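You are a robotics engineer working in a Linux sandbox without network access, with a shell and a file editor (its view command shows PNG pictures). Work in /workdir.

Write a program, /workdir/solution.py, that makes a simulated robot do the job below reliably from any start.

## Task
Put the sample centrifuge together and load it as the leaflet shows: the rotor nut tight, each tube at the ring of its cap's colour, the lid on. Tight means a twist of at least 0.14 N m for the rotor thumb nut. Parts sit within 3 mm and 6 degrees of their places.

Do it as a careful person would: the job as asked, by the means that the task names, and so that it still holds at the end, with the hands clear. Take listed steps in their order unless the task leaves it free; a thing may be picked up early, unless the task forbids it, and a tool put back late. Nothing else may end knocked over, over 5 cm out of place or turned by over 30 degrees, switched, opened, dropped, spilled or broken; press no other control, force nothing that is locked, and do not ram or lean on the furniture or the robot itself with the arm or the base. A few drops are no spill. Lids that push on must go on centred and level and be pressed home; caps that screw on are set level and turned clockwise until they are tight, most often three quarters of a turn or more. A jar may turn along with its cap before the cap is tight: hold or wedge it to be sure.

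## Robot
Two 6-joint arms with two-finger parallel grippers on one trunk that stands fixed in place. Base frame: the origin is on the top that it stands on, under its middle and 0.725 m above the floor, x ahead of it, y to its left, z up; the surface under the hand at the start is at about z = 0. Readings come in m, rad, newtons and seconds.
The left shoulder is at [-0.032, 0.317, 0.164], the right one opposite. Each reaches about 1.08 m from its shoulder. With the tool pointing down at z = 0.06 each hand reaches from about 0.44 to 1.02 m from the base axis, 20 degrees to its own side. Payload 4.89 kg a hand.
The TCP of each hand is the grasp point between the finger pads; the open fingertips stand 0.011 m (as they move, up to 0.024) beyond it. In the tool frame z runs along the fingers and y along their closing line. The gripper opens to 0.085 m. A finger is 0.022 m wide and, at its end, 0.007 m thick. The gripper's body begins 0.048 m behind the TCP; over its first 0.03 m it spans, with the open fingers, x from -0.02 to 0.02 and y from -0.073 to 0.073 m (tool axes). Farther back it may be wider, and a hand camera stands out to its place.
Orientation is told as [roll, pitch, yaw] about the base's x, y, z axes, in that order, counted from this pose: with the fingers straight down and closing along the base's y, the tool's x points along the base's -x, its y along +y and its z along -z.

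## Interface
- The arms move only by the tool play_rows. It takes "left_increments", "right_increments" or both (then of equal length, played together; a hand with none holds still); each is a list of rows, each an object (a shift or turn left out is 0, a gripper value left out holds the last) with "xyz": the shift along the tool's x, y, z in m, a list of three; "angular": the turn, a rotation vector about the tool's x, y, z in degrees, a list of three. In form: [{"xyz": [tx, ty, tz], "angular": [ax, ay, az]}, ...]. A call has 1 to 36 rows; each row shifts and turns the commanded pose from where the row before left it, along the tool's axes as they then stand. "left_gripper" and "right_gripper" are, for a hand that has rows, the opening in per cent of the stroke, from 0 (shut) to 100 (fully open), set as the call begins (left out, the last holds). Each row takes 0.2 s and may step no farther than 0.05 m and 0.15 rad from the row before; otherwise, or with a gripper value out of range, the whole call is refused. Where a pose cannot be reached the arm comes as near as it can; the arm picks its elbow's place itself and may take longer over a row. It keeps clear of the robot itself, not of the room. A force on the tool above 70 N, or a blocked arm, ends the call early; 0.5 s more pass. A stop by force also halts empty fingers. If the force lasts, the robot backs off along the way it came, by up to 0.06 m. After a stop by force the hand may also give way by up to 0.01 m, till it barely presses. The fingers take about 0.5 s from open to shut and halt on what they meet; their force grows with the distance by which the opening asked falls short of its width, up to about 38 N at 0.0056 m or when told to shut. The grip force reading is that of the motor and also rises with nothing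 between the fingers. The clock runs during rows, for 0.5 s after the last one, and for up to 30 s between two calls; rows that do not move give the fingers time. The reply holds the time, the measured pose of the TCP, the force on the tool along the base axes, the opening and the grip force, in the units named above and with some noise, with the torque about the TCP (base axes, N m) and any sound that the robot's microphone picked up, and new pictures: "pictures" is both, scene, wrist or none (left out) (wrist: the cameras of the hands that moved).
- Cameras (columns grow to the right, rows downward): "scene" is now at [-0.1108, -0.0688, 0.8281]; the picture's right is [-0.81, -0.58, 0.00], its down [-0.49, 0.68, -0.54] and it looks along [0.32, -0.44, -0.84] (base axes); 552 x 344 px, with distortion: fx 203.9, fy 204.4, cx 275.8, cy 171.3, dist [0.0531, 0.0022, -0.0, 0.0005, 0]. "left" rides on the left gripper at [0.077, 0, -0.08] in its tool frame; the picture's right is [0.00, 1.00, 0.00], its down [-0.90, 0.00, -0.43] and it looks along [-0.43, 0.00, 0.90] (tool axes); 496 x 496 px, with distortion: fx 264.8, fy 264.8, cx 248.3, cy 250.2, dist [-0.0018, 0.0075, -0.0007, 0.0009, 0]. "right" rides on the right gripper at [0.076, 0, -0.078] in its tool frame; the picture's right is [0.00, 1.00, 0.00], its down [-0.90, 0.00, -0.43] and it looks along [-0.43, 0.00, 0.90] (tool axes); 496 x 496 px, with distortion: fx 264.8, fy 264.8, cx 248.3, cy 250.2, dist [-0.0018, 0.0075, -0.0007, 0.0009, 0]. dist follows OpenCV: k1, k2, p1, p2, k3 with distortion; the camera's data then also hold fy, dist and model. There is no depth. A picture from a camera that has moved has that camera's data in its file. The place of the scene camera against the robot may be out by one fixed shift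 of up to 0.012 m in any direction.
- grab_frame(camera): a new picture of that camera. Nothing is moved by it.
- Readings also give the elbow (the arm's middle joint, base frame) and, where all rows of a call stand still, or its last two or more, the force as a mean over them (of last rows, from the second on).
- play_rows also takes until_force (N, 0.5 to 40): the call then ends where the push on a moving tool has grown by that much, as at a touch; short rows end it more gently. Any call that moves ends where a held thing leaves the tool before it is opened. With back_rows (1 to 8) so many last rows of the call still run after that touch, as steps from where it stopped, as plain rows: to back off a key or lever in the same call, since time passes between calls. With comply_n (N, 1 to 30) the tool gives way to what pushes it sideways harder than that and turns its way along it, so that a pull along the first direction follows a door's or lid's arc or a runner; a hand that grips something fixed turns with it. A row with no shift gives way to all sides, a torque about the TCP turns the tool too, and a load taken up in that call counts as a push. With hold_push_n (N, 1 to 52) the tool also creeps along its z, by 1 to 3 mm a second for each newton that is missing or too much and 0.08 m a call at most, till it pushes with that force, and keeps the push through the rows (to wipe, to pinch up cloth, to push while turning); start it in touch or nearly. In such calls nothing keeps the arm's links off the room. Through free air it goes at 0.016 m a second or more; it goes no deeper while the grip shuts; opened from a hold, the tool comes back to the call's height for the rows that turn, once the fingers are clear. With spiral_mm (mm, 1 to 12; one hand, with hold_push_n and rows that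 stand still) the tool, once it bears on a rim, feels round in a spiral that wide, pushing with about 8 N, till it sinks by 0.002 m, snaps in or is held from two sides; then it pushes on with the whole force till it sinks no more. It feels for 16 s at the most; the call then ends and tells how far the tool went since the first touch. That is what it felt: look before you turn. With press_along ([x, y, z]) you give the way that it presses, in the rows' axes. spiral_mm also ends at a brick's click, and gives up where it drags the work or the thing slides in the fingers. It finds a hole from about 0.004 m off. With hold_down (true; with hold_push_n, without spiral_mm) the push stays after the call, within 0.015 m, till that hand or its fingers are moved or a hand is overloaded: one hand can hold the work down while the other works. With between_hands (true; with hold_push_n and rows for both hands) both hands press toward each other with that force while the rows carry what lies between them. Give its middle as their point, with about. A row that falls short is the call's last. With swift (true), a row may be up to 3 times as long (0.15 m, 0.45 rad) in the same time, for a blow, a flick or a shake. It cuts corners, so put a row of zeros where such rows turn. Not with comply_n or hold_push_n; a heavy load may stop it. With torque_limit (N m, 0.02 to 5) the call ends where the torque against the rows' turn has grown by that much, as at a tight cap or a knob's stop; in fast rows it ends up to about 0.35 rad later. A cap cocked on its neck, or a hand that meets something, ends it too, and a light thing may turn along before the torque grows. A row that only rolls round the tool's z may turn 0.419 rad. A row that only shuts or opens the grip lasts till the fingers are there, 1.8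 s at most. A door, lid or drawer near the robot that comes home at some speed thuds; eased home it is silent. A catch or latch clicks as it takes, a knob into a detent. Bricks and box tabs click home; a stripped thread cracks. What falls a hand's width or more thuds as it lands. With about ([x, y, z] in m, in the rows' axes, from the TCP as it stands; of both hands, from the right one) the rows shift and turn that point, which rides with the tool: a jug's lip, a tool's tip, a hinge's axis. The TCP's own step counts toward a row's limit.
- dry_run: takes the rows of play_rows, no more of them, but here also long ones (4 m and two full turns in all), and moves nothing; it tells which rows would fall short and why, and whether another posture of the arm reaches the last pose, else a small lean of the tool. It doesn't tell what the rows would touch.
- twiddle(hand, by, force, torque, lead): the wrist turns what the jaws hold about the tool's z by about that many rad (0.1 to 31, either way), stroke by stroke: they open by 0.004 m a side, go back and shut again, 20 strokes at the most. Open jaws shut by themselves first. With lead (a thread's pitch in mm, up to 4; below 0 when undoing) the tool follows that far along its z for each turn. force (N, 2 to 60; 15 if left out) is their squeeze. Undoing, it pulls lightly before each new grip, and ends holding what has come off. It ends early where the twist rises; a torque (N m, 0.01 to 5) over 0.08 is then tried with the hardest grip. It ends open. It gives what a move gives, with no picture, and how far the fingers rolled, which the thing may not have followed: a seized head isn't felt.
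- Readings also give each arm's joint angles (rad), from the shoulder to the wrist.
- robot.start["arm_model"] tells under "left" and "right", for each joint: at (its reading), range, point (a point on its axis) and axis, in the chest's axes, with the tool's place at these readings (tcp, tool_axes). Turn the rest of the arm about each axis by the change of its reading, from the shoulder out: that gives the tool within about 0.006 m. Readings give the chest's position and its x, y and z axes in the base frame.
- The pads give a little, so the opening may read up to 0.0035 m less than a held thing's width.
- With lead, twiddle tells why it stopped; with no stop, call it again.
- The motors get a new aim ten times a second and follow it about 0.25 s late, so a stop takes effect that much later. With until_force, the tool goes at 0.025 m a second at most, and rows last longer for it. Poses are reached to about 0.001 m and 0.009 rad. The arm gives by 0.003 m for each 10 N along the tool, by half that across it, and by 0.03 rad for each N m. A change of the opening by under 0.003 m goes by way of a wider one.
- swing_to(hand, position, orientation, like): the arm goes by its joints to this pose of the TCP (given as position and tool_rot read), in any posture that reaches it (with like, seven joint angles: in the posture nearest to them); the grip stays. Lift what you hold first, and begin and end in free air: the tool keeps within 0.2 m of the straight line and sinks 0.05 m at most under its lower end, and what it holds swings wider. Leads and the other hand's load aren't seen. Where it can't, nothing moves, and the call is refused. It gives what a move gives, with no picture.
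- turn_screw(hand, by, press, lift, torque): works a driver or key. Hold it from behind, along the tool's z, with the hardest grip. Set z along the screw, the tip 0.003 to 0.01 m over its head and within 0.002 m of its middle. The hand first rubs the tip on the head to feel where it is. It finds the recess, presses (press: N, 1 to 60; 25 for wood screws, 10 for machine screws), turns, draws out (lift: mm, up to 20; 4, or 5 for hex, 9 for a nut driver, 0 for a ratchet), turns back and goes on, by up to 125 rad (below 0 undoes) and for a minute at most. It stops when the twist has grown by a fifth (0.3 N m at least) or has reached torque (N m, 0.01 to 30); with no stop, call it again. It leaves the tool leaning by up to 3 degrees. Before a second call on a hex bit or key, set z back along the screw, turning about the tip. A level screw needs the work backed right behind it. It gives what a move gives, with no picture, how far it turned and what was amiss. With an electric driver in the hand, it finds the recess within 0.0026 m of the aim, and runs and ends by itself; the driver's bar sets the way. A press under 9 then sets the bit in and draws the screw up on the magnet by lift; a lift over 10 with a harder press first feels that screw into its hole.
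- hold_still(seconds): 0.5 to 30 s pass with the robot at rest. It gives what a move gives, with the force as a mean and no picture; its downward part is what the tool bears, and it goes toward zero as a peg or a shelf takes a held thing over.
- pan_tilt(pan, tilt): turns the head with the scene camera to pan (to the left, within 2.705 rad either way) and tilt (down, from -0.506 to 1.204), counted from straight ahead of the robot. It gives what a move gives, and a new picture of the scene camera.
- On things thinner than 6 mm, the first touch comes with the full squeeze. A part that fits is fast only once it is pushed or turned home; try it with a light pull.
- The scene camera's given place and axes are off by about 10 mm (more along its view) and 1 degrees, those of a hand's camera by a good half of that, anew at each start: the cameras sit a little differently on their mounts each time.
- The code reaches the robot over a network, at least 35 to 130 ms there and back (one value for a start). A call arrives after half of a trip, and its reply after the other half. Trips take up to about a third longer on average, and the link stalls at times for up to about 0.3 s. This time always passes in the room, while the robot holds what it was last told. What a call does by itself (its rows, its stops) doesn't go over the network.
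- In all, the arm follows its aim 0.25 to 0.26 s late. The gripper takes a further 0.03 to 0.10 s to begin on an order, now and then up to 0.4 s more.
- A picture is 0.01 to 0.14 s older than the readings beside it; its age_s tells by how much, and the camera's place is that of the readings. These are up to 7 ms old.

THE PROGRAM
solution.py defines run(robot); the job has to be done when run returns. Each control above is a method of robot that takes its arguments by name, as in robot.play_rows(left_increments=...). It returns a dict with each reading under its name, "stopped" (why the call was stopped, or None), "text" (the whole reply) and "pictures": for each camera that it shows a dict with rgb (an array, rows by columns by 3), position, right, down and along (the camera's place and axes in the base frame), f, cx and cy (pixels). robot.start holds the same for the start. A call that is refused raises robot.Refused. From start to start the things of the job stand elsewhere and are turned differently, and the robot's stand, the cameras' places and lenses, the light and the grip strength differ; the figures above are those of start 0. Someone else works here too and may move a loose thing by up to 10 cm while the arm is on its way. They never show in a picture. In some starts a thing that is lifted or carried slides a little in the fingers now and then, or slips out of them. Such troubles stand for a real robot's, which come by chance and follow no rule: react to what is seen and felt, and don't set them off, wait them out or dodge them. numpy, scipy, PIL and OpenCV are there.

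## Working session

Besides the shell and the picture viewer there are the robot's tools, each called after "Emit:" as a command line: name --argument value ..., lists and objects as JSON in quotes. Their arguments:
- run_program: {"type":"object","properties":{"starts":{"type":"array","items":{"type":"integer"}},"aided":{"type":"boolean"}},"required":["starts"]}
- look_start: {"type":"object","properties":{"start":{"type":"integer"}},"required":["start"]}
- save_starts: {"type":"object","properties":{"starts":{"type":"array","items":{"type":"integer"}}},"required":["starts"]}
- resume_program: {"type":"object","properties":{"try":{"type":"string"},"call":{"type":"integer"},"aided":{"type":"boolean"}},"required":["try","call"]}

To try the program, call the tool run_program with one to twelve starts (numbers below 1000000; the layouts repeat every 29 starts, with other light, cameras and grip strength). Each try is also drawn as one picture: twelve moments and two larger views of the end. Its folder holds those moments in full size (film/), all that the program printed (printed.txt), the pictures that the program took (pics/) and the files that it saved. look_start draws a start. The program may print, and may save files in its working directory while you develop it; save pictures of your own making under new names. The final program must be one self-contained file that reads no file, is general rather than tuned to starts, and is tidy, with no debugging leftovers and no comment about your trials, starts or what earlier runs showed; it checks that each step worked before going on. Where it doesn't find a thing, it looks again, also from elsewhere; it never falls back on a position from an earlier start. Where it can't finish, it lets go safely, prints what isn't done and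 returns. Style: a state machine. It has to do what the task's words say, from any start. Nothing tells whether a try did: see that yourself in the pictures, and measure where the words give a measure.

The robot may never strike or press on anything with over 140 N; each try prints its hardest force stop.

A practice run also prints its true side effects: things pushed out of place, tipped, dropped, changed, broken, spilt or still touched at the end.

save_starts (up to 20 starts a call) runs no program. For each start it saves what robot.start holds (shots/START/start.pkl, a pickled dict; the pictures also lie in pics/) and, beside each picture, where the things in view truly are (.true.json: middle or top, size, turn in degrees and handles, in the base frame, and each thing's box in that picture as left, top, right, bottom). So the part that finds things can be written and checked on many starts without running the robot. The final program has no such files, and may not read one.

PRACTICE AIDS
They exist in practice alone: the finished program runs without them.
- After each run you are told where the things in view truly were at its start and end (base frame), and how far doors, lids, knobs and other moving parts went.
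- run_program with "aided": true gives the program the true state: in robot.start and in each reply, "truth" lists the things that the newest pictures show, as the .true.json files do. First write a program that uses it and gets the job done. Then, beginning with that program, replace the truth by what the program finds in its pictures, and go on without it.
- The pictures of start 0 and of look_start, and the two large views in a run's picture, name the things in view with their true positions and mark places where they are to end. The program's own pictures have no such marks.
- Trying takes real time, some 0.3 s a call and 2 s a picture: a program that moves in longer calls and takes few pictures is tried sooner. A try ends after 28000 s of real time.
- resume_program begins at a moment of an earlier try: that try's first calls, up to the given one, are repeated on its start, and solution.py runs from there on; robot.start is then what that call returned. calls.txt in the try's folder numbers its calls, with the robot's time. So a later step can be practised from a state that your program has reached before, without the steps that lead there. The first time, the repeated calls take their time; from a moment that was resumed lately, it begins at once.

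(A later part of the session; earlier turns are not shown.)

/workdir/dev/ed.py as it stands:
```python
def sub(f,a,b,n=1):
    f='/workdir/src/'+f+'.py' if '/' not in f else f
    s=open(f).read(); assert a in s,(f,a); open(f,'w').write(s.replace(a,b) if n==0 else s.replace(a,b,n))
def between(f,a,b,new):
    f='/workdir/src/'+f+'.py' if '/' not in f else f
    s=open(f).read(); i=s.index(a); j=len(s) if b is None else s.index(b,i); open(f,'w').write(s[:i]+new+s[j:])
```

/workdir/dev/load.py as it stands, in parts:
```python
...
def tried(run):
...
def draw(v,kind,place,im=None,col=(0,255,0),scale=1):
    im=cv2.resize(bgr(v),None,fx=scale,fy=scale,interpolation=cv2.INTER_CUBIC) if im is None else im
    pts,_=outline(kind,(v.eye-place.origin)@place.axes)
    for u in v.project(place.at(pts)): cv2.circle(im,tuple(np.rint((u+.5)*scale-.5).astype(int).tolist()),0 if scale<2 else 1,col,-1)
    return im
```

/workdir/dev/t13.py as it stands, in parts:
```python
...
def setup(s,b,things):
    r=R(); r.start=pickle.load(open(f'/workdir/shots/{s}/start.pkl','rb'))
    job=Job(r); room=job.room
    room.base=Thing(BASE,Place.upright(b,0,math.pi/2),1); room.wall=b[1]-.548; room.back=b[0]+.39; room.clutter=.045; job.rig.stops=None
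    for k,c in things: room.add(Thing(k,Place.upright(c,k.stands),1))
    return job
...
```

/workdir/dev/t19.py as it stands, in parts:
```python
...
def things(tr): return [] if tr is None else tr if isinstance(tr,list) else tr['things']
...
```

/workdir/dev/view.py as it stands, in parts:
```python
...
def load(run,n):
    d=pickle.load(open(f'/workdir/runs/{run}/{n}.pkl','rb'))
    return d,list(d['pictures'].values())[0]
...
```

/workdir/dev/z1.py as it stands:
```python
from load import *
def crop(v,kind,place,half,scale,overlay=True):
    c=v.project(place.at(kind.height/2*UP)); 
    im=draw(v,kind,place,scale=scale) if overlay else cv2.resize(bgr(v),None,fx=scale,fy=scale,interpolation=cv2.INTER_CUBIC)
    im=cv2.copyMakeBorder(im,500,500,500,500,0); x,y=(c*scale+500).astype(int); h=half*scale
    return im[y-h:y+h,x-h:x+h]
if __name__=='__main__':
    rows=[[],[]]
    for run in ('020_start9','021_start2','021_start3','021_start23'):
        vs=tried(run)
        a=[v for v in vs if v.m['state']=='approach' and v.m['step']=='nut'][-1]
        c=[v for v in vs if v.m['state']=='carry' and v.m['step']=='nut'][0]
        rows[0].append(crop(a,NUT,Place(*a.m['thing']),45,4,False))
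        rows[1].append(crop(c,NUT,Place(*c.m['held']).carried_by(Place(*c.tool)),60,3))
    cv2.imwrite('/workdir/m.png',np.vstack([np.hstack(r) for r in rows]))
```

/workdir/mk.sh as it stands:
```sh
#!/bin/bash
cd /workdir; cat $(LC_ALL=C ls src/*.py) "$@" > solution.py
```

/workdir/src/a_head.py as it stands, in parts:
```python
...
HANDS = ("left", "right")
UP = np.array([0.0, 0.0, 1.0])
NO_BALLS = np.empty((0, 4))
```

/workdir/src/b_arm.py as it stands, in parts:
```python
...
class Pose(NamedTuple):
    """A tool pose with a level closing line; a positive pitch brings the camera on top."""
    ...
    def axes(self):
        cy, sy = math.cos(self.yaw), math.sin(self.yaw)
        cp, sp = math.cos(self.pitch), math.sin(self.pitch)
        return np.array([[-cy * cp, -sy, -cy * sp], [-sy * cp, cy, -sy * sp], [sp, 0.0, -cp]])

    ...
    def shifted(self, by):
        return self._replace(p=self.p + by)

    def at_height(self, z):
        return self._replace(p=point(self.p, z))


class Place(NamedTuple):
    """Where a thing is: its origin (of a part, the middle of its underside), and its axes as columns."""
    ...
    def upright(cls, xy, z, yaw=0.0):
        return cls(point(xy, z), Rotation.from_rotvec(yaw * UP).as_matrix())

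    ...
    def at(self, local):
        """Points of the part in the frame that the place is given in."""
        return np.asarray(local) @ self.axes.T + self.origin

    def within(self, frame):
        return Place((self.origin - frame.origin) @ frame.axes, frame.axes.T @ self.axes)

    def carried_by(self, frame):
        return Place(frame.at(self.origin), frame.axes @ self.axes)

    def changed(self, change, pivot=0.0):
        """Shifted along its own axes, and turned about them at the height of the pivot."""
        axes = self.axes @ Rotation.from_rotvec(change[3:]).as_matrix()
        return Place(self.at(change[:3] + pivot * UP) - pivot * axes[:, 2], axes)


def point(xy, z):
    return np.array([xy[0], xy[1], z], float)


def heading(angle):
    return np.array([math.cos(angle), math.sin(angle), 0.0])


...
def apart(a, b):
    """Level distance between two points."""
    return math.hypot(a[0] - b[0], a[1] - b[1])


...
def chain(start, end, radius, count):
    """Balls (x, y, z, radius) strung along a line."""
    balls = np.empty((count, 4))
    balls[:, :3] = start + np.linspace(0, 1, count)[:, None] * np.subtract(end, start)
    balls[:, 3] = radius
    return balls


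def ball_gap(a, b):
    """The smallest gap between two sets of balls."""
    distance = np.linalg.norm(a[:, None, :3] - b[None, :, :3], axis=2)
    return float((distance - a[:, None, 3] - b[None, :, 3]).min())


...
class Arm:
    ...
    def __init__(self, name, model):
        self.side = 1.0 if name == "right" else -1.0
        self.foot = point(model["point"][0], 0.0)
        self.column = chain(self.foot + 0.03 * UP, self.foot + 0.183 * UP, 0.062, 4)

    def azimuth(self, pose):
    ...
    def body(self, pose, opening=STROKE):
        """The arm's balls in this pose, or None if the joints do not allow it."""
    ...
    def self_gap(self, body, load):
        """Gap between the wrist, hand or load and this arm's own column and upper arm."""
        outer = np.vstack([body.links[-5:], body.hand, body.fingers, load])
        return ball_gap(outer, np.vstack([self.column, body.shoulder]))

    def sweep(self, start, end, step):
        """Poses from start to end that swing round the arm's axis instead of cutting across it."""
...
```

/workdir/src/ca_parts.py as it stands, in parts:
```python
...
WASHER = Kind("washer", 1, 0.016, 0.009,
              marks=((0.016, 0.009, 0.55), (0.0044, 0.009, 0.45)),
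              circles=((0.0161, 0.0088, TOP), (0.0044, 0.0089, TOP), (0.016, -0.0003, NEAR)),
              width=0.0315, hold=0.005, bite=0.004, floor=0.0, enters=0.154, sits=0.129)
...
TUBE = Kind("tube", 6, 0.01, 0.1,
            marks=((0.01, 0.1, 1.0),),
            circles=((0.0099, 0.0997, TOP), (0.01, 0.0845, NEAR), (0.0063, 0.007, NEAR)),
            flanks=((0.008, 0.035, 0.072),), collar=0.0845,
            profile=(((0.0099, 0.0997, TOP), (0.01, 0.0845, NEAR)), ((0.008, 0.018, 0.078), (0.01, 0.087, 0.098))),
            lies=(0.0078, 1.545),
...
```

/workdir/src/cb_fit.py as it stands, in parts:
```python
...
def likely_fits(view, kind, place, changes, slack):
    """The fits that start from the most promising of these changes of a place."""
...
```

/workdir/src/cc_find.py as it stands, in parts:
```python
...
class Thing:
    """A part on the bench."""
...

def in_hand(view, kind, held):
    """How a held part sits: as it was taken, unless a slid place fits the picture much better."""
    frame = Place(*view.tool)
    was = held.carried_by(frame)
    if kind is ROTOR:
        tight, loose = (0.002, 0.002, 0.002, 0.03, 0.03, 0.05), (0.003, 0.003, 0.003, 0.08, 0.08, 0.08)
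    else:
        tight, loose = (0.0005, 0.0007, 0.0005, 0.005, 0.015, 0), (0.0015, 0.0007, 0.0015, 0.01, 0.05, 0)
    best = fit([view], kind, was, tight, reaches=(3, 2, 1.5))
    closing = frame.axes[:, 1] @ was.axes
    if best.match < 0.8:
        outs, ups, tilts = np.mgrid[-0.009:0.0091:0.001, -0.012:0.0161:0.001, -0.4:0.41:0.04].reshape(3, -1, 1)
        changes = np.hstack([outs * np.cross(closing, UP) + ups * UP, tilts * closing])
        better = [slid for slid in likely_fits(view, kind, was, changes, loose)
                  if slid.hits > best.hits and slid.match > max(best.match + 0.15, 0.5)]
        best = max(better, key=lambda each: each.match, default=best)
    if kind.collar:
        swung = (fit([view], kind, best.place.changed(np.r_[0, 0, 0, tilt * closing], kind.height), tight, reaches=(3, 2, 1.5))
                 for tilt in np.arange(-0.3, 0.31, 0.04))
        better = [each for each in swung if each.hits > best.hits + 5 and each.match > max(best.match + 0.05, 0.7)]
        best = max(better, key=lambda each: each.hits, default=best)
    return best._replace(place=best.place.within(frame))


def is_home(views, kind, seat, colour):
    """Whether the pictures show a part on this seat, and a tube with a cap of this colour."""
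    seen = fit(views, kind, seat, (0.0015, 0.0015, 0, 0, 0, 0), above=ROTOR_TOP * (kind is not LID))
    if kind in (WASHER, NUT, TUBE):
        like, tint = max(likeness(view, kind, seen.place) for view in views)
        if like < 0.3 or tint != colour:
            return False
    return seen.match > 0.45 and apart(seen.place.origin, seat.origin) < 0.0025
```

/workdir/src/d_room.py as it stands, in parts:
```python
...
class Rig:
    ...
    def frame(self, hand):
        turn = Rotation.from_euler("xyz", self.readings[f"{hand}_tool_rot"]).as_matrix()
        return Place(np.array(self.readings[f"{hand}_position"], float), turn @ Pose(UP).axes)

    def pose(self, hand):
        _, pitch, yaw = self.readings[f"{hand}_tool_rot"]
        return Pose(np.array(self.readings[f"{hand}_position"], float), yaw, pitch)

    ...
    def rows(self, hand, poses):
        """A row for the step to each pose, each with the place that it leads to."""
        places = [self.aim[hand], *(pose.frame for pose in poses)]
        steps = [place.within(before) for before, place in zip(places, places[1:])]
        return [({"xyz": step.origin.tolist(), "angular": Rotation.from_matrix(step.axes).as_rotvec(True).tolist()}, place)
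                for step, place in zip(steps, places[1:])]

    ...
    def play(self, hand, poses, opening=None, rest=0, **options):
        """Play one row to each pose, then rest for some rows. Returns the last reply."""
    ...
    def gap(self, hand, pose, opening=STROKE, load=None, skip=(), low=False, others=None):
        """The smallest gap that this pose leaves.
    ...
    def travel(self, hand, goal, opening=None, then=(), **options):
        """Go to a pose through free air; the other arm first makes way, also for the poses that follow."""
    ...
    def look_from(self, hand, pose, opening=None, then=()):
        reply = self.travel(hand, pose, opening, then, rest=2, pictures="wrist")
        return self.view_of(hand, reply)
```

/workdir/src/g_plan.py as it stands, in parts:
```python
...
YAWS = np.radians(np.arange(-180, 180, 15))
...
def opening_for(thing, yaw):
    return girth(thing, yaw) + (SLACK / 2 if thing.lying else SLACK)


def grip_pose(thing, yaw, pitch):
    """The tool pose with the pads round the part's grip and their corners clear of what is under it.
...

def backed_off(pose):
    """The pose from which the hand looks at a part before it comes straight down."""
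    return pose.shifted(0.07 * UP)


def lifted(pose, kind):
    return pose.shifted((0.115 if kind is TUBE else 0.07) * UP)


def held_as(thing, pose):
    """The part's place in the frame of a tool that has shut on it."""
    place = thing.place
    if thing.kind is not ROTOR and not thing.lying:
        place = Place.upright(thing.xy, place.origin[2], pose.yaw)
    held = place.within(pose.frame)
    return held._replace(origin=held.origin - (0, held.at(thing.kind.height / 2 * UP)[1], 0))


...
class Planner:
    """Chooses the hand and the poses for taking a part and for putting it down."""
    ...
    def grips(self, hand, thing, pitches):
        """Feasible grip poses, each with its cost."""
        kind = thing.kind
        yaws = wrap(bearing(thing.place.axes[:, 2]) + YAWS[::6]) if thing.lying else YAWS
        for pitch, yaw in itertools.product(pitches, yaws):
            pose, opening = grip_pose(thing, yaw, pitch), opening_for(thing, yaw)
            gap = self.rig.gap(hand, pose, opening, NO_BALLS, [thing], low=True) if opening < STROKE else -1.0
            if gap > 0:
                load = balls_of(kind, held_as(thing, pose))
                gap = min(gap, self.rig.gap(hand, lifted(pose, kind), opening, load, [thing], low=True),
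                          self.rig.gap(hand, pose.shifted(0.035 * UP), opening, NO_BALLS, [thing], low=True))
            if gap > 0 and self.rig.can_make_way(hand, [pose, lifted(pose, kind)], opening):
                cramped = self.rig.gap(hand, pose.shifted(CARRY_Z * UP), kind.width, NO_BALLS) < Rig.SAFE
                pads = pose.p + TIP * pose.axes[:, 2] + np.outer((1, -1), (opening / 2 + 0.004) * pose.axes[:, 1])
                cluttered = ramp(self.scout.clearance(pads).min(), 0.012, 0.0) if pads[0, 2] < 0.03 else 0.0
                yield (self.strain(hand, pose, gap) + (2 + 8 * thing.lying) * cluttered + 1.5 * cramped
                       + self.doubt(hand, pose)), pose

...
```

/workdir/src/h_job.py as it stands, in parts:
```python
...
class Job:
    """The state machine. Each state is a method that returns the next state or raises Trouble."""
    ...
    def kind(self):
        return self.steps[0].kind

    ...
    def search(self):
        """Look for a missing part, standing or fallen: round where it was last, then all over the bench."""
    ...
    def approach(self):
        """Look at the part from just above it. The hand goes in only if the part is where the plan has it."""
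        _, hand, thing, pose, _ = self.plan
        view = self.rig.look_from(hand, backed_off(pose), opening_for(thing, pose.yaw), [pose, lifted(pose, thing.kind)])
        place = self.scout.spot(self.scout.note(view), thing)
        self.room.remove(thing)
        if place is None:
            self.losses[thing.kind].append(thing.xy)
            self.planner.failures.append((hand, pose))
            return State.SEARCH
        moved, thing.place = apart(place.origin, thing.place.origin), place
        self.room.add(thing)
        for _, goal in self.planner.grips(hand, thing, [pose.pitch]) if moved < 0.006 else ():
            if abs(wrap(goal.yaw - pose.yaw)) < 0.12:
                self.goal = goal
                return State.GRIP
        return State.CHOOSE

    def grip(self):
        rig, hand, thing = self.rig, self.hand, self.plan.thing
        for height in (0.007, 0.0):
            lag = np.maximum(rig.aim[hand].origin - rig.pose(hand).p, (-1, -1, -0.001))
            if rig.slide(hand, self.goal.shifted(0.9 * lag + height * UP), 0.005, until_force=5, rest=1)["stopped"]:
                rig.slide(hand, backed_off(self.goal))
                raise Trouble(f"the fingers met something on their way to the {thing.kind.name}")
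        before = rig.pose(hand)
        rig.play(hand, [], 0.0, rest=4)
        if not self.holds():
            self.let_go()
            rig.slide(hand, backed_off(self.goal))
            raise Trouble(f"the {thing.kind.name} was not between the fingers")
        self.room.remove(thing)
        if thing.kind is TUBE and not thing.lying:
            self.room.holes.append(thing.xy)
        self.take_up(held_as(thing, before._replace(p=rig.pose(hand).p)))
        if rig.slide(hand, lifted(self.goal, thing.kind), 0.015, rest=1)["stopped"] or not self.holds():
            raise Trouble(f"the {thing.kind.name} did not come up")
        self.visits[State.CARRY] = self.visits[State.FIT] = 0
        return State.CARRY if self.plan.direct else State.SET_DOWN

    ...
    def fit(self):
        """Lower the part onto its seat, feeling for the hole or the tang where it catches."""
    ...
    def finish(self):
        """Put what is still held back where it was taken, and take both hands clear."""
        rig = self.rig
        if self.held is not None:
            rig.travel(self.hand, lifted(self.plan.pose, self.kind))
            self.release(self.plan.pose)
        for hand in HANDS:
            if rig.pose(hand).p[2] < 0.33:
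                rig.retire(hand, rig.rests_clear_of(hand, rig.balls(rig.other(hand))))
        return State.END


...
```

```bash
cd /workdir/dev; grep -n 'slid\|in_hand tube d \[-0.3 -0. \|stays' ../runs/027_start84/log.txt | head -5; cat > x1.py <<'E'


import pickle, time
def run(robot):
    job = Job(robot); rig = job.rig; room = job.room; room.wall = -0.58; room.back = .72; room.clutter = 0.11
    rig.travel('right', Pose(np.array([0.36, -0.35, 0.45]), 0.0))
    rig.travel('left', Pose(np.array([0.38, 0.36, 0.36]), -0.2))
    res = []; t0 = time.time()
    thing = Thing(WASHER, Place.upright((0.157, 0.372), 0), 1)
    for hand in ('left', 'right'):
        if hand == 'right':
            rig.travel('left', Pose(np.array([0.06, 0.85, 0.5]), 1.57))
            rig.travel('right', Pose(np.array([0.36, 0.2, 0.36]), 0.6))
        arm = rig.arms[hand]; start = rig.pose(hand)
        for pitch in (-0.85, -0.7, -0.55, -0.4, 0.4, 0.55, 0.7, 0.85, 1.0):
            for yaw in YAWS:
                g = grip_pose(thing, yaw, pitch); b = arm.body(g, 0.05)
                if b is None or ball_gap(np.vstack([b.hand, b.fingers]), rig.arms['left'].column) < -0.005: continue
                out = -g.axes[:, 2] * (1, 1, 0); out /= np.linalg.norm(out)
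                far = g.shifted(0.1 * out + 0.08 * UP)
                path = arm.sweep(start, far.at_height(0.3), 0.08) + [far] + [g.shifted(k * (0.1 * out + 0.08 * UP)) for k in (0.75, 0.5, 0.3, 0.15, 0)]
                try: text = robot.dry_run(**{hand + '_increments': [r for r, _ in rig.rows(hand, path)]})['text']
                except robot.Refused as e: text = 'refused ' + str(e)
                res.append((hand, pitch, float(yaw), len(path), text))
    pickle.dump(res, open('res.pkl', 'wb')); print(len(res), time.time() - t0)
E
cd ..; ./mk.sh dev/x1.py
```

```text
359:  in_hand tube d [-0.3 -0.   0.7] turn [-0.004 -0.122 -0.   ] match 0.78
368:  TROUBLE the tube stays 57 mm above its seat
382:  TROUBLE the tube stays 57 mm above its seat
```

Emit:
resume_program --try "027_start86" --call 1

```text
start 86: the program crashed; ended at 2 s after 0 calls; force stops 0; side effects: none; picture: runs/028_start86/film.png
truly, at the start (base frame, m): rotor middle [0.17, 0.167, 0.013], turned 114.0 degrees; clamp washer middle [0.157, 0.372, 0.005], turned 126.0 degrees; steel bucket middle [0.436, -0.439, 0.032], turned 147.0 degrees; red capped tube middle [0.344, -0.305, 0.056], turned -97.0 degrees; steel bucket middle [0.151, -0.044, 0.032], turned 21.0 degrees; blue capped tube middle [0.359, -0.183, 0.056], turned -97.0 degrees; steel bucket middle [0.195, -0.166, 0.032], turned 32.0 degrees; yellow capped tube middle [0.354, -0.223, 0.056], turned -97.0 degrees; steel bucket middle [0.167, -0.102, 0.032], turned 146.0 degrees; red capped tube middle [0.333, -0.386, 0.056], turned -97.0 degrees; steel bucket middle [0.181, -0.233, 0.032], turned 32.0 degrees; blue capped tube middle [0.349, -0.264, 0.056], turned -97.0 degrees; steel bucket middle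 [0.235, -0.45, 0.032], turned 55.0 degrees; yellow capped tube middle [0.339, -0.345, 0.056], turned -97.0 degrees; dome lid middle [0.484, 0.179, 0.05], turned -97.0 degrees; rotor thumb nut middle [0.485, 0.328, 0.008], turned 127.0 degrees
truly, at the end (base frame, m): rotor middle [0.17, 0.167, 0.013], turned 114.0 degrees; clamp washer middle [0.157, 0.372, 0.005], turned 126.0 degrees; steel bucket middle [0.436, -0.439, 0.032], turned 147.0 degrees; red capped tube middle [0.344, -0.305, 0.056], turned -97.0 degrees; steel bucket middle [0.151, -0.044, 0.032], turned 21.0 degrees; blue capped tube middle [0.359, -0.183, 0.056], turned -97.0 degrees; steel bucket middle [0.195, -0.166, 0.032], turned 32.0 degrees; yellow capped tube middle [0.354, -0.223, 0.056], turned -97.0 degrees; steel bucket middle [0.167, -0.102, 0.032], turned 146.0 degrees; red capped tube middle [0.333, -0.386, 0.056], turned -97.0 degrees; steel bucket middle [0.181, -0.233, 0.032], turned 32.0 degrees; blue capped tube middle [0.349, -0.264, 0.056], turned -97.0 degrees; steel bucket middle [0.235, -0.45, 0.032], turned 55.0 degrees; yellow capped tube middle [0.339, -0.345, 0.056], turned -97.0 degrees; dome lid middle [0.484, 0.179, 0.05], turned -97.0 degrees; rotor thumb nut middle [0.485, 0.328, 0.008], turned 127.0 degrees
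Traceback (most recent call last):
  File "solution.py", line 2220, in run
    job = Job(robot); rig = job.rig; room = job.room; room.wall = -0.58; room.back = .72; room.clutter = 0.11
  File "solution.py", line 1784, in __init__
    self.rig = Rig(robot, self.room)
               ~~~^^^^^^^^^^^^^^^^^^
  File "solution.py", line 1044, in __init__
    self.lenses = {hand: camera_of(robot.start["pictures"][hand]).within(self.frame(hand)) for hand in HANDS}
                                   ~~~~~~~~~~~~~~~~~~~~~~~^^^^^^
KeyError: 'left'
```

Emit:
run_program --starts '[86]' --aided true

```text
start 86: the program ran to its end; ended at 22 s after 125 calls; force stops 0; side effects: none; picture: runs/029_start86/film.png
truly, at the start (base frame, m): rotor middle [0.17, 0.167, 0.013], turned 114.0 degrees; clamp washer middle [0.157, 0.372, 0.005], turned 126.0 degrees; steel bucket middle [0.436, -0.439, 0.032], turned 147.0 degrees; red capped tube middle [0.344, -0.305, 0.056], turned -97.0 degrees; steel bucket middle [0.151, -0.044, 0.032], turned 21.0 degrees; blue capped tube middle [0.359, -0.183, 0.056], turned -97.0 degrees; steel bucket middle [0.195, -0.166, 0.032], turned 32.0 degrees; yellow capped tube middle [0.354, -0.223, 0.056], turned -97.0 degrees; steel bucket middle [0.167, -0.102, 0.032], turned 146.0 degrees; red capped tube middle [0.333, -0.386, 0.056], turned -97.0 degrees; steel bucket middle [0.181, -0.233, 0.032], turned 32.0 degrees; blue capped tube middle [0.349, -0.264, 0.056], turned -97.0 degrees; steel bucket middle [0.235, -0.45, 0.032], turned 55.0 degrees; yellow capped tube middle [0.339, -0.345, 0.056], turned -97.0 degrees; dome lid middle [0.484, 0.179, 0.05], turned -97.0 degrees; rotor thumb nut middle [0.485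, 0.328, 0.008], turned 127.0 degrees
truly, at the end (base frame, m): rotor middle [0.17, 0.167, 0.013], turned 114.0 degrees; clamp washer middle [0.157, 0.372, 0.005], turned 126.0 degrees; steel bucket middle [0.436, -0.439, 0.032], turned 147.0 degrees; red capped tube middle [0.344, -0.305, 0.056], turned -97.0 degrees; steel bucket middle [0.151, -0.044, 0.032], turned 21.0 degrees; blue capped tube middle [0.359, -0.183, 0.056], turned -97.0 degrees; steel bucket middle [0.195, -0.166, 0.032], turned 32.0 degrees; yellow capped tube middle [0.354, -0.223, 0.056], turned -97.0 degrees; steel bucket middle [0.167, -0.102, 0.032], turned 146.0 degrees; steel bucket middle [0.181, -0.233, 0.032], turned 32.0 degrees; blue capped tube middle [0.349, -0.264, 0.056], turned -97.0 degrees; yellow capped tube middle [0.339, -0.345, 0.056], turned -97.0 degrees; dome lid middle [0.484, 0.179, 0.05], turned -97.0 degrees; rotor thumb nut middle [0.485, 0.328, 0.008], turned 127.0 degrees; centrifuge base middle [0.33, -0.04, 0.077], turned -90.0 degrees; purple filter middle [0.325, 0.448, 0.009], turned -90.0 degrees
117 36.4248833656311
```

```bash
cd /workdir/dev; sed -n 352,400p ../runs/027_start84/log.txt | cut -c1-200
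```

```text
    #284 r 14 {'until_force': 5} p[ 0.2942 -0.3166  0.1166] r[-0.005  0.     0.   ] w0.04 F[-0.4, 0.1, 0.2] e[ 2.5 -0.6  1. ] 
    #285 r 3 {'until_force': 5} p[ 0.2941 -0.3155  0.1107] r[-0.005  0.     0.   ] w0.04 F[-0.5, 0.4, -0.2] e[1.7 0.1 2.1] 
    #286 r 4 {'right_gripper': 0.0} p[ 0.2941 -0.3155  0.1108] r[-0.005 -0.002  0.   ] w0.0202 F[0.1, 0.8, 0.5] e[1.7 0.1 2.2] 
    #287 r 9  p[ 0.2979 -0.3172  0.2272] r[-0.005  0.     0.   ] w0.0202 F[-0.2, -1.0, -0.4] e[ 3.3 -1.1  2.7] 
CARRY [tube 3] #287 t=874 cpu=145
    #289 l 6  p[0.0603 0.1189 0.365 ] r[ 0.    -0.002 -1.569] w0.0851 F[-0.1, -0.6, 0.5] e[ 0.3 -1.1  5. ] 
    #291 r 21  p[0.2558 0.0506 0.2963] r[0.    0.003 2.082] w0.0202 F[-0.2, 0.2, -0.4] e[-1.3  0.1  1.5] 
  in_hand tube d [-0.3 -0.   0.7] turn [-0.004 -0.122 -0.   ] match 0.78
FIT [tube 3] #291 t=881 cpu=148
    #292 r 12 {'until_force': 6} p[0.2597 0.0511 0.2428] r[0.    0.127 2.089] w0.0202 F[1.1, 0.3, 0.2] e[ 2.9 -0.3  0.8] 
    #293 r 2 {'until_force': 6} p[0.2572 0.0519 0.2379] r[0.    0.127 2.089] w0.0202 F[0.6, -0.6, 0.0] e[ 3.  -0.1 -0.1] 
    #294 r 2 {'until_force': 6} p[0.2557 0.0522 0.2339] r[0.    0.127 2.089] w0.0202 F[0.1, -0.1, -0.9] e[ 2.   0.2 -0.1] 
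    #295 r 2 {'until_force': 6} p[0.256  0.051  0.2297] r[0.    0.127 2.089] w0.0202 F[0.9, 0.3, -0.9] e[ 1.7 -0.7 -0.3] 
    #296 r 23 {'until_force': 7} p[0.2556 0.0513 0.2253] r[0.    0.127 2.089] w0.0202 F[-0.7, 0.4, 2.2] e[ 0.9 -1.1 58.8] stopped in row 5 (right hand): the force on the tool changed by as much as was
    #297 r 5 {'spiral_mm': 3, 'hold_push_n': 9} p[0.2568 0.0492 0.2245] r[-0.007  0.117  2.051] w0.02 F[-1.2, 2.9, 6.1] e[ 1.2 -2.1 -0.8] the right tool went since the first touch: [0.0013, -0.0021, -
    #298 r 21 {'until_force': 7} p[0.2571 0.0488 0.2247] r[0.    0.116 2.066] w0.02 F[0.1, -0.8, 2.7] e[ 0.3 -0.4 58.2] stopped in row 2 (right hand): the force on the tool changed by as much as was a
  TROUBLE the tube stays 57 mm above its seat
RECOVER [tube 3] #298 t=908 cpu=148
    #299 r 7  p[0.2564 0.05   0.2998] r[0.003 0.126 2.066] w0.02 F[0.3, 0.6, 0.9] e[-0.7  1.2 -0.9] 
CARRY [tube 3] #299 t=910 cpu=148
    #301 r 6  p[0.2569 0.0524 0.295 ] r[0.007 0.136 1.737] w0.02 F[0.6, -0.8, -0.7] e[-0.2  1.  -0.5] 
  in_hand tube d [ 0.   0.  -0.8] turn [0.007 0.012 0.001] match 0.73
FIT [tube 3] #301 t=912 cpu=149
    #302 r 12 {'until_force': 6} p[0.256  0.0505 0.2417] r[0.004 0.121 1.737] w0.02 F[1.0, 0.5, 0.3] e[-0.7 -0.5  0.6] 
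    #303 r 2 {'until_force': 6} p[0.2572 0.0516 0.2378] r[0.004 0.121 1.737] w0.02 F[0.5, -0.1, -1.1] e[-0.2 -0.8  0.7] 
    #304 r 2 {'until_force': 6} p[0.257  0.0514 0.2327] r[0.004 0.121 1.737] w0.02 F[-0.4, 1.6, 0.1] e[-0.2 -1.5 -0.4] 
    #305 r 2 {'until_force': 6} p[0.2572 0.0526 0.2299] r[0.004 0.121 1.737] w0.02 F[-0.9, -0.4, -0.1] e[ 0.1 -1.   0.8] 
    #306 r 23 {'until_force': 7} p[0.2574 0.0535 0.2243] r[0.004 0.121 1.737] w0.02 F[0.3, 0.8, 2.0] e[ 0.5  0.2 58.7] stopped in row 4 (right hand): the force on the tool changed by as much as was as
    #307 r 5 {'spiral_mm': 3, 'hold_push_n': 9} p[0.2565 0.0542 0.2229] r[0.007 0.119 1.744] w0.02 F[-1.0, 0.5, 8.0] e[-0.9  0.7 -1.4] the right tool went since the first touch: [-0.0007, 0.0007, -0.0
    #308 r 21 {'until_force': 7} p[0.256  0.0548 0.2232] r[-0.002  0.119  1.724] w0.02 F[0.0, 0.2, 2.8] e[-0.5  0.6 57.6] stopped in row 3 (right hand): the force on the tool changed by as much as was
  TROUBLE the tube stays 57 mm above its seat
RECOVER [tube 3] #308 t=938 cpu=149
    #309 r 7  p[0.2563 0.0548 0.2987] r[-0.002  0.12   1.724] w0.02 F[0.3, 0.0, -0.3] e[ 0.3  0.  -1.1] 
CARRY [tube 3] #309 t=940 cpu=149
    #311 r 9  p[0.2572 0.0504 0.2935] r[0.002 0.115 2.429] w0.02 F[-0.1, 0.1, -0.7] e[ 0.8 -0.2 -1.1] 
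  in_hand tube d [-0.   0.1 -0.7] turn [-0.007 -0.009 -0.001] match 0.71
FIT [tube 3] #311 t=943 cpu=150
    #312 r 12 {'until_force': 6} p[0.259  0.0503 0.2386] r[-0.004  0.122  2.428] w0.02 F[0.4, -0.2, -0.1] e[ 2.  -0.7 -1.9] 
    #313 r 2 {'until_force': 6} p[0.2564 0.0508 0.2347] r[-0.002  0.122  2.428] w0.02 F[-0.3, 0.1, 0.8] e[ 1.5 -0.7 -1.8] 
    #314 r 25 {'until_force': 7} p[0.2549 0.0518 0.2236] r[-0.002  0.122  2.428] w0.02 F[-0.4, -0.6, 2.0] e[ 0.   0.3 58.6] stopped in row 7 (right hand): the force on the tool changed by as much as w
    #315 r 5 {'spiral_mm': 3, 'hold_push_n': 9} p[0.253  0.0537 0.1649] r[-0.014  0.096  2.41 ] w0.02 F[0.6, -0.3, 1.8] e[ -1.9   1.9 -58.7] the right tool went since the first touch: [-0.0027, 0.0026
    #316 r 2 {'until_force': 7} p[0.2533 0.0539 0.1649] r[-0.003  0.094  2.41 ] w0.02 F[0.0, -0.4, 2.4] e[ 0.3  0.2 -0.1] 
    #317 r 3 {'right_gripper': 38.11764705882352} p[0.2533 0.0539 0.1637] r[-0.003  0.094  2.41 ] w0.0323 F[0.5, 0.0, -0.1] e[ 0.3  0.2 -1.3] 
    #318 r 5  p[0.2529 0.0526 0.2379] r[-0.003  0.094  2.41 ] w0.0323 F[0.2, 0.3, 0.1] e[-0.4 -1.3 -0.8] 
CHECK [tube 3] #318 t=971 cpu=150
    #319 r 2 {'right_gripper': 99.99999999999999} p[0.253  0.0527 0.2381] r[-0.003  0.094  2.41 ] w0.0851 F[-0.3, -0.1, 0.4] e[-0.3 -1.2 -0.6] 
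  home True tube d [0.1 1.  0. ] z 0.062 match 0.81 shown 1.00
CHOOSE [tube 4] #319 t=972 cpu=150
  plan 0.1 left [ 0.2901 -0.193 ] yellow -1.57 0.0 True
```

```bash
cd /workdir/dev; cat > t57.py <<'E'
from z1 import *
vs={v.m['n']:v for v in tried('027_start84')}
ims=[]
for n in (291,301,311):
    v=vs[n]; held=Place(*vs[291].m['held']); frame=Place(*v.tool); was=held.carried_by(frame); kind=TUBE
    D=lambda r:(np.round(1000*(r.place.within(frame).at(kind.hold*UP)-held.at(kind.hold*UP)),1).tolist(),round(float(Rotation.from_matrix(r.place.within(frame).axes@held.axes.T).as_rotvec()[1]),3))
    closing = frame.axes[:, 1] @ was.axes
    print(n,[(round(t,2),(r:=fit([v],kind,was.changed(np.r_[0,0,0,t*closing],kind.height),(0.0005, 0.0007, 0.0005, 0.005, 0.015, 0),reaches=(3,2,1.5))).hits,round(float(r.match),2)) for t in np.arange(-0.2,0.13,0.04).tolist()])
    ims.append(np.vstack([draw(v,kind,p,scale=4)[800:1320,800:1200] for p in (was,was.changed(np.r_[0,0,0,-0.122*closing],kind.hold))]))
cv2.imwrite('/workdir/m.png',np.hstack(ims))
import re
for hand,pitch,yaw,n,text in pickle.load(open('/workdir/runs/029_start86/res.pkl','rb')):
    m=re.search(r'fall short: row ([\d, ]+) \(row \d+: (.*?); short by ([\d.]+) m and ([\d.]+) rad; (.{12})',text)
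    if not m or int(m.group(1).split(',')[0])>=n: print(hand,pitch,round(math.degrees(yaw)),'OK' if not m else m.groups()[1:])
E
python3 t57.py
```

```text
291 [(-0.2, np.int64(17), 0.36), (-0.16, np.int64(39), 0.81), (-0.12, np.int64(37), 0.74), (-0.08, np.int64(33), 0.66), (-0.04, np.int64(26), 0.52), (0.0, np.int64(31), 0.63), (0.04, np.int64(26), 0.52), (0.08, np.int64(22), 0.43), (0.12, np.int64(22), 0.44)]
301 [(-0.2, np.int64(24), 0.51), (-0.16, np.int64(30), 0.64), (-0.12, np.int64(36), 0.73), (-0.08, np.int64(33), 0.67), (-0.04, np.int64(34), 0.69), (0.0, np.int64(34), 0.69), (0.04, np.int64(28), 0.56), (0.08, np.int64(30), 0.61), (0.12, np.int64(24), 0.45)]
311 [(-0.2, np.int64(26), 0.55), (-0.16, np.int64(31), 0.66), (-0.12, np.int64(34), 0.69), (-0.08, np.int64(36), 0.73), (-0.04, np.int64(29), 0.59), (0.0, np.int64(35), 0.71), (0.04, np.int64(29), 0.58), (0.08, np.int64(31), 0.62), (0.12, np.int64(20), 0.38)]
left -0.85 120 ("the arm would meet the robot's body", '0.02', '0.0', 'no clear pos')
left -0.85 135 OK
left -0.85 150 OK
left -0.85 165 OK
left -0.7 -180 ("the arm would meet the robot's body", '0.015', '0.0', 'no clear pos')
left -0.7 135 ("the arm would meet the robot's body", '0.008', '0.0', 'no clear pos')
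left -0.7 150 OK
left -0.7 165 OK
left -0.55 165 OK
left 0.55 -15 ("the arm would meet the robot's body", '0.009', '0.0', 'no clear pos')
left 0.7 -45 ("the arm would meet the robot's body", '0.007', '0.0', 'no clear pos')
left 0.7 -30 OK
left 0.7 -15 OK
left 0.7 0 ("the arm would meet the robot's body", '0.018', '0.0', 'no clear pos')
left 0.85 -45 ("the arm would meet the robot's body", '0.004', '0.0', 'another post')
left 0.85 -30 OK
left 0.85 -15 OK
left 0.85 0 ("the arm would meet the robot's body", '0.013', '0.0', 'no clear pos')
left 1.0 -60 ("the arm would meet the robot's body", '0.017', '0.0', 'no clear pos')
left 1.0 -45 OK
left 1.0 -30 OK
left 1.0 -15 OK
left 1.0 0 OK
right -0.85 120 ("the arm would meet the robot's body", '0.02', '0.0', 'no clear pos')
right -0.85 135 OK
right -0.85 150 OK
right -0.85 165 OK
right -0.7 135 ("the arm would meet the robot's body", '0.007', '0.0', 'another post')
right -0.7 150 OK
right -0.55 135 ("the arm would meet the robot's body", '0.014', '0.0', 'no clear pos')
right -0.55 150 ('the arm would meet the other arm', '0.005', '0.0', 'no clear pos')
right -0.4 135 ("the arm would meet the robot's body", '0.017', '0.0', 'no clear pos')
right 0.55 -45 ('the arm would meet the other arm', '0.019', '0.0', 'no clear pos')
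right 0.7 -45 ("the arm would meet the robot's body", '0.008', '0.0', 'no clear pos')
right 0.7 -30 OK
right 0.85 -60 ("the arm would meet the robot's body", '0.021', '0.0', 'no clear pos')
right 0.85 -45 OK
right 0.85 -30 OK
right 0.85 -15 OK
right 1.0 -60 ("the arm would meet the robot's body", '0.015', '0.0', 'no clear pos')
right 1.0 -45 OK
right 1.0 -30 OK
right 1.0 -15 OK
```

View /workdir/m.png

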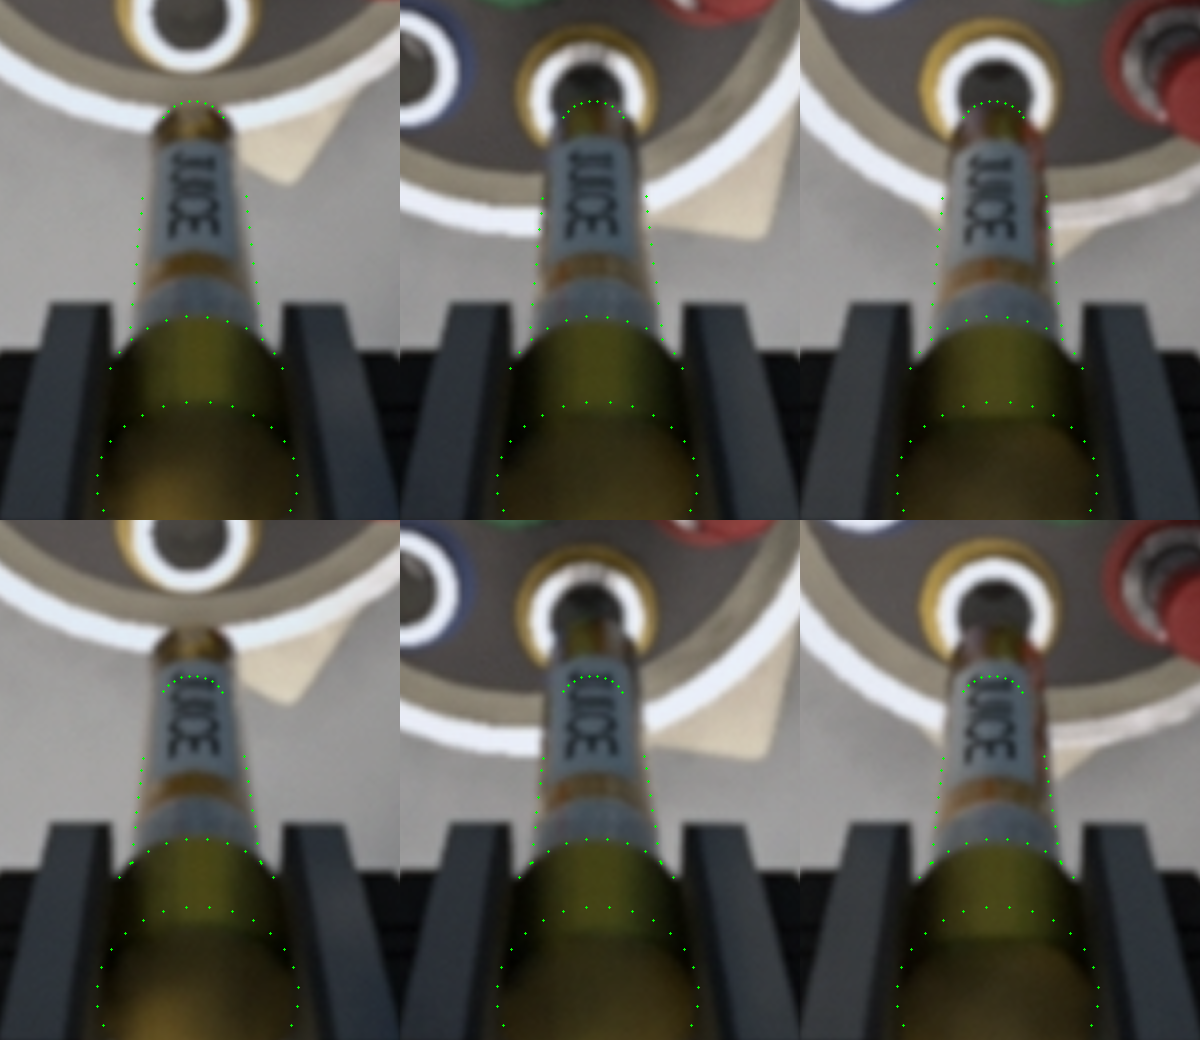

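```bash
cd /workdir/dev; python3 - <<'E'
from ed import *
between('cc_find',"    closing = frame.axes[:, 1] @ was.axes\n    if best.match","def is_home",'''    if best.match < 0.8:
        closing = frame.axes[:, 1] @ was.axes
        outs, ups, tilts = np.mgrid[-0.009:0.0091:0.001, -0.012:0.0161:0.001, -0.4:0.41:0.04].reshape(3, -1, 1)
        changes = np.hstack([outs * np.cross(closing, UP) + ups * UP, tilts * closing])
        better = [slid for slid in likely_fits(view, kind, was, changes, loose)
                  if slid.hits > best.hits and slid.match > max(best.match + 0.15, 0.5)]
        if better:
            best = with_best_tilt(view, kind, max(better, key=lambda slid: slid.match), was, closing, tight)
    return best._replace(place=best.place.within(frame))


''')
sub('cc_find',"def in_hand(",'''def with_best_tilt(view, kind, seen, was, closing, slack):
    """A fit of a long part is ruled by its top: swing it about that, and no farther from its old tilt than it pays."""
    swung = [fit([view], kind, seen.place.changed(np.r_[0, 0, 0, tilt * closing], kind.height), slack, reaches=(3, 2, 1.5))
             for tilt in np.arange(-0.3, 0.31, 0.04) if kind.collar]
    return max([seen, *swung],
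               key=lambda each: each.hits * each.match - 100 * np.linalg.norm(each.place.axes[:, 2] - was.axes[:, 2]))


def in_hand(''')
E
cat > x1.py <<'E'


import pickle, time, re
def run(robot):
    job = Job(robot); rig = job.rig; room = job.room; room.wall = -0.58; room.back = .72; room.clutter = 0.11
    rig.travel('right', Pose(np.array([0.36, -0.35, 0.45]), 0.0))
    rig.travel('left', Pose(np.array([0.38, 0.36, 0.36]), -0.2), 0.0515)
    res = []
    hand = 'left'; arm = rig.arms[hand]; start = rig.pose(hand)
    for opening in (0.0515, 0.0):
      rig.play(hand, [], opening, rest=3)
      for pitch, flip, b in ((1.0, 0, -0.45), (1.0, 0, 0.3), (0.7, 0, -0.45), (0.5, 0, -0.45), (0.7, 1, -0.45), (0.5, 1, -0.45), (0.35, 1, -0.45), (0.0, 0, -0.45), (0.0, 1, -0.45))[:9 if opening else 1]:
        out = []
        for z in (0.03, 0.04, 0.05, 0.06, 0.07, 0.08, 0.095, 0.11, 0.14):
            P = lambda r: Pose(point(arm.foot + r * heading(b), z), b + math.pi * flip, -pitch if flip else pitch)
            rs = np.arange(0.2, 0.069, -0.005)
            path = arm.sweep(start, P(0.3).at_height(0.3), 0.13)[-7:] + [P(0.3), P(0.25)] + [P(r) for r in rs]
            text = robot.dry_run(**{hand + '_increments': [r for r, _ in rig.rows(hand, path)]})['text']
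            m = re.search(r'\(row (\d+): (.*?); short by ([\d.]+) m', text)
            k = m and int(m.group(1)) - 1
            out.append(m and '%.3f%s' % (apart(path[k].p, arm.foot) + float(m.group(3)), m.group(2)[-4:]))
        print(opening, pitch, flip, b, *out)
E
cd ..; ./mk.sh dev/x1.py; grep '#85 \|#94 ' runs/027_start86/log.txt | grep '^    #' | cut -c100-420
```

```text
, -1.1] e[-1.5  2.7 52.6] left hand out of reach, approached as far as the arm can: row 3 (row 3: the arm would meet the robot's body; short by 0.005 m and 0.0 rad)
, 0.0] e[-7.6 -1.4 55.2] right hand out of reach, approached as far as the arm can: row 3 (row 3: the arm would meet the robot's body; short by 0.004 m and 0.0 rad)
```

Emit:
run_program --starts '[86]' --aided true

```text
start 86: the program ran to its end; ended at 13 s after 96 calls; force stops 0; side effects: none; picture: runs/030_start86/film.png
truly, at the start (base frame, m): rotor middle [0.17, 0.167, 0.013], turned 114.0 degrees; clamp washer middle [0.157, 0.372, 0.005], turned 126.0 degrees; steel bucket middle [0.436, -0.439, 0.032], turned 147.0 degrees; red capped tube middle [0.344, -0.305, 0.056], turned -97.0 degrees; steel bucket middle [0.151, -0.044, 0.032], turned 21.0 degrees; blue capped tube middle [0.359, -0.183, 0.056], turned -97.0 degrees; steel bucket middle [0.195, -0.166, 0.032], turned 32.0 degrees; yellow capped tube middle [0.354, -0.223, 0.056], turned -97.0 degrees; steel bucket middle [0.167, -0.102, 0.032], turned 146.0 degrees; red capped tube middle [0.333, -0.386, 0.056], turned -97.0 degrees; steel bucket middle [0.181, -0.233, 0.032], turned 32.0 degrees; blue capped tube middle [0.349, -0.264, 0.056], turned -97.0 degrees; steel bucket middle [0.235, -0.45, 0.032], turned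 55.0 degrees; yellow capped tube middle [0.339, -0.345, 0.056], turned -97.0 degrees; dome lid middle [0.484, 0.179, 0.05], turned -97.0 degrees; rotor thumb nut middle [0.485, 0.328, 0.008], turned 127.0 degrees
truly, at the end (base frame, m): rotor middle [0.17, 0.167, 0.013], turned 114.0 degrees; steel bucket middle [0.436, -0.439, 0.032], turned 147.0 degrees; red capped tube middle [0.344, -0.305, 0.056], turned -97.0 degrees; steel bucket middle [0.151, -0.044, 0.032], turned 21.0 degrees; blue capped tube middle [0.359, -0.183, 0.056], turned -97.0 degrees; steel bucket middle [0.195, -0.166, 0.032], turned 32.0 degrees; yellow capped tube middle [0.354, -0.223, 0.056], turned -97.0 degrees; steel bucket middle [0.167, -0.102, 0.032], turned 146.0 degrees; red capped tube middle [0.333, -0.386, 0.056], turned -97.0 degrees; steel bucket middle [0.181, -0.233, 0.032], turned 32.0 degrees; blue capped tube middle [0.349, -0.264, 0.056], turned -97.0 degrees; steel bucket middle [0.235, -0.45, 0.032], turned 55.0 degrees; yellow capped tube middle [0.339, -0.345, 0.056], turned -97.0 degrees; dome lid middle [0.484, 0.179, 0.05], turned -97.0 degrees; rotor thumb nut middle [0.485, 0.328, 0.008], turned 127.0 degrees; purple filter middle [0.325, 0.448, 0.009], turned -90.0 degrees
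0.0515 1.0 0 -0.45 0.115body 0.121body 0.121body 0.122body 0.122body 0.119body 0.108body 0.096body 0.105body
0.0515 1.0 0 0.3 0.117body 0.123body 0.123body 0.123body 0.123body 0.119body 0.101body 0.097body 0.106body
0.0515 0.7 0 -0.45 0.109body 0.118body 0.119body 0.120body 0.120body 0.120body 0.112body 0.118body 0.119body
0.0515 0.5 0 -0.45 0.127body 0.128body 0.128body 0.129body 0.129body 0.129body 0.132body 0.135body 0.136body
0.0515 0.7 1 -0.45 0.109body 0.119body 0.120body 0.120body 0.120body 0.120body 0.113body 0.119body 0.120body
0.0515 0.5 1 -0.45 0.115body 0.116body 0.120body 0.124body 0.127body 0.129body 0.132body 0.135body 0.137body
0.0515 0.35 1 -0.45 0.148body 0.138body 0.140body 0.143body 0.144body 0.146body 0.148body 0.149body 0.150body
0.0515 0.0 0 -0.45 0.247body 0.238body 0.229body 0.217body 0.201body 0.196body 0.193body 0.192body 0.190body
0.0515 0.0 1 -0.45 0.248body 0.239body 0.227body 0.216body 0.200body 0.193body 0.192body 0.191body 0.190body
0.0 1.0 0 -0.45 0.110body 0.119body 0.119body 0.119body 0.119body 0.117body 0.107body 0.100body 0.111body
```

```bash
cd /workdir/dev; python3 - <<'E'
from ed import *
sub('b_arm',"""        self.column = chain(self.foot + 0.03 * UP, self.foot + 0.183 * UP, 0.062, 4)
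""","""        flange = [*self.foot + 0.055 * UP, 0.095]      # the controller keeps the hands this far off
        self.column = np.vstack([flange, chain(self.foot + 0.03 * UP, self.foot + 0.183 * UP, 0.062, 4)])
""")
between('g_plan',"def backed_off(","def held_as",'''def backed_off(pose, by=0.07):
    """The pose from which the hand looks at a part before it goes in: straight down, or if steep along its fingers."""
    return pose.shifted(by * (UP if abs(pose.pitch) < 0.55 else -pose.axes[:, 2]))


def lifted(pose, thing):
    return pose.shifted(0.115 * UP) if thing.kind is TUBE and not thing.lying else backed_off(pose)


''')
sub('g_plan',"lifted(pose, kind)","lifted(pose, thing)",0)
sub('g_plan',"self.rig.gap(hand, pose.shifted(0.035 * UP), opening","self.rig.gap(hand, backed_off(pose, 0.03), opening")
sub('h_job',"lifted(pose, thing.kind)","lifted(pose, thing)")
sub('h_job',"lifted(self.goal, thing.kind)","lifted(self.goal, thing)")
sub('h_job',"lifted(self.plan.pose, self.kind)","lifted(self.plan.pose, self.plan.thing)")
sub('h_job',"""        for height in (0.007, 0.0):
""","""        for left in (0.007, 0.0):
""")
sub('h_job',"self.goal.shifted(0.9 * lag + height * UP)","backed_off(self.goal, left).shifted(0.9 * lag)")
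sub('h_job',"""        view = self.rig.look_from(hand, backed_off(pose), opening_for(thing, pose.yaw), [pose, lifted(pose, thing)])
""","""        onward = [backed_off(pose, 0.04), backed_off(pose, 0.02), pose, lifted(pose, thing)]
        view = self.rig.look_from(hand, backed_off(pose), opening_for(thing, pose.yaw), onward)
""")
E
sed -i "s/if not rig.housing_free(hand,body): return -1,'housing'/if rig.housing_gap(hand,body)<0: return -1,'housing'/" t13.py
cat > t58.py <<'E'
from t13 import *
job=setup(28,(.33,-.04),[(WASHER,(.157,.372))]); rig=job.rig; arm=rig.arms['left']
for pitch,flip,b in ((1.0,0,-.45),(0.7,0,-.45),(0.5,0,-.45),(0.7,1,-.45),(0.5,1,-.45),(0.35,1,-.45),(0,0,-.45),(0,1,-.45)):
    out=[]
    for z in (0.03, 0.04, 0.05, 0.06, 0.07, 0.08, 0.095, 0.11, 0.14):
        for r in np.arange(0.3,0.05,-0.001):
            B=arm.body(Pose(point(arm.foot + r * heading(b), z), b + math.pi * flip, -pitch if flip else pitch),0.0515)
            if B is None or arm.self_gap(B,NO_BALLS)<0.008: break
        out.append('%.3f%s'%(r,'*' if B is None else ' '))
    print(pitch,flip,*out)
for s,b,c in ((28,(.33,-.04),(.157,.372)),(22,(.33,-.44),(.1497,-.4871))):
    job=setup(s,b,[(WASHER,c)]); t=job.room.things[0]; job.scout.bare[:]=0.1
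    for h in HANDS:
        g=sorted(job.planner.grips(h,t,sum(Planner.PITCHES,())),key=lambda g:g[0])
        print(s,h,[(round(c,1),round(math.degrees(p.yaw)),p.pitch) for c,p in g[:10]])
E
python3 t58.py
```

```text
1.0 0 0.117  0.119  0.121  0.122  0.122  0.121  0.117  0.111  0.105 
0.7 0 0.112  0.115  0.117  0.119  0.119  0.118  0.115  0.110  0.108 
0.5 0 0.136  0.136  0.135  0.134  0.131  0.127  0.119  0.114  0.116 
0.7 1 0.300* 0.300* 0.300* 0.300* 0.300* 0.300* 0.300* 0.300* 0.300*
0.5 1 0.121* 0.112* 0.115  0.116  0.116  0.116  0.113  0.114  0.116 
0.35 1 0.155* 0.145* 0.133* 0.123  0.124  0.126  0.128  0.129  0.129 
0 0 0.254* 0.246* 0.236* 0.223* 0.207* 0.206  0.203  0.198  0.177 
0 1 0.254* 0.246* 0.236* 0.223* 0.207* 0.180  0.180  0.180  0.177 
28 left [(np.float64(10.9), -30, 0.85), (np.float64(12.5), -30, 0.76), (np.float64(13.8), -30, 0.68), (np.float64(16.3), 150, -0.6), (np.float64(17.8), -15, 0.85), (np.float64(19.4), -15, 0.76)]
28 right [(np.float64(11.4), -30, 0.85), (np.float64(13.0), -30, 0.76), (np.float64(14.3), -30, 0.68), (np.float64(15.4), -30, 0.6), (np.float64(16.6), 150, -0.6), (np.float64(18.5), -15, 0.85), (np.float64(20.1), -15, 0.76)]
22 left []
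22 right [(np.float64(13.7), -45, 0.68), (np.float64(13.8), 135, -0.6), (np.float64(13.9), -45, 0.76)]
```

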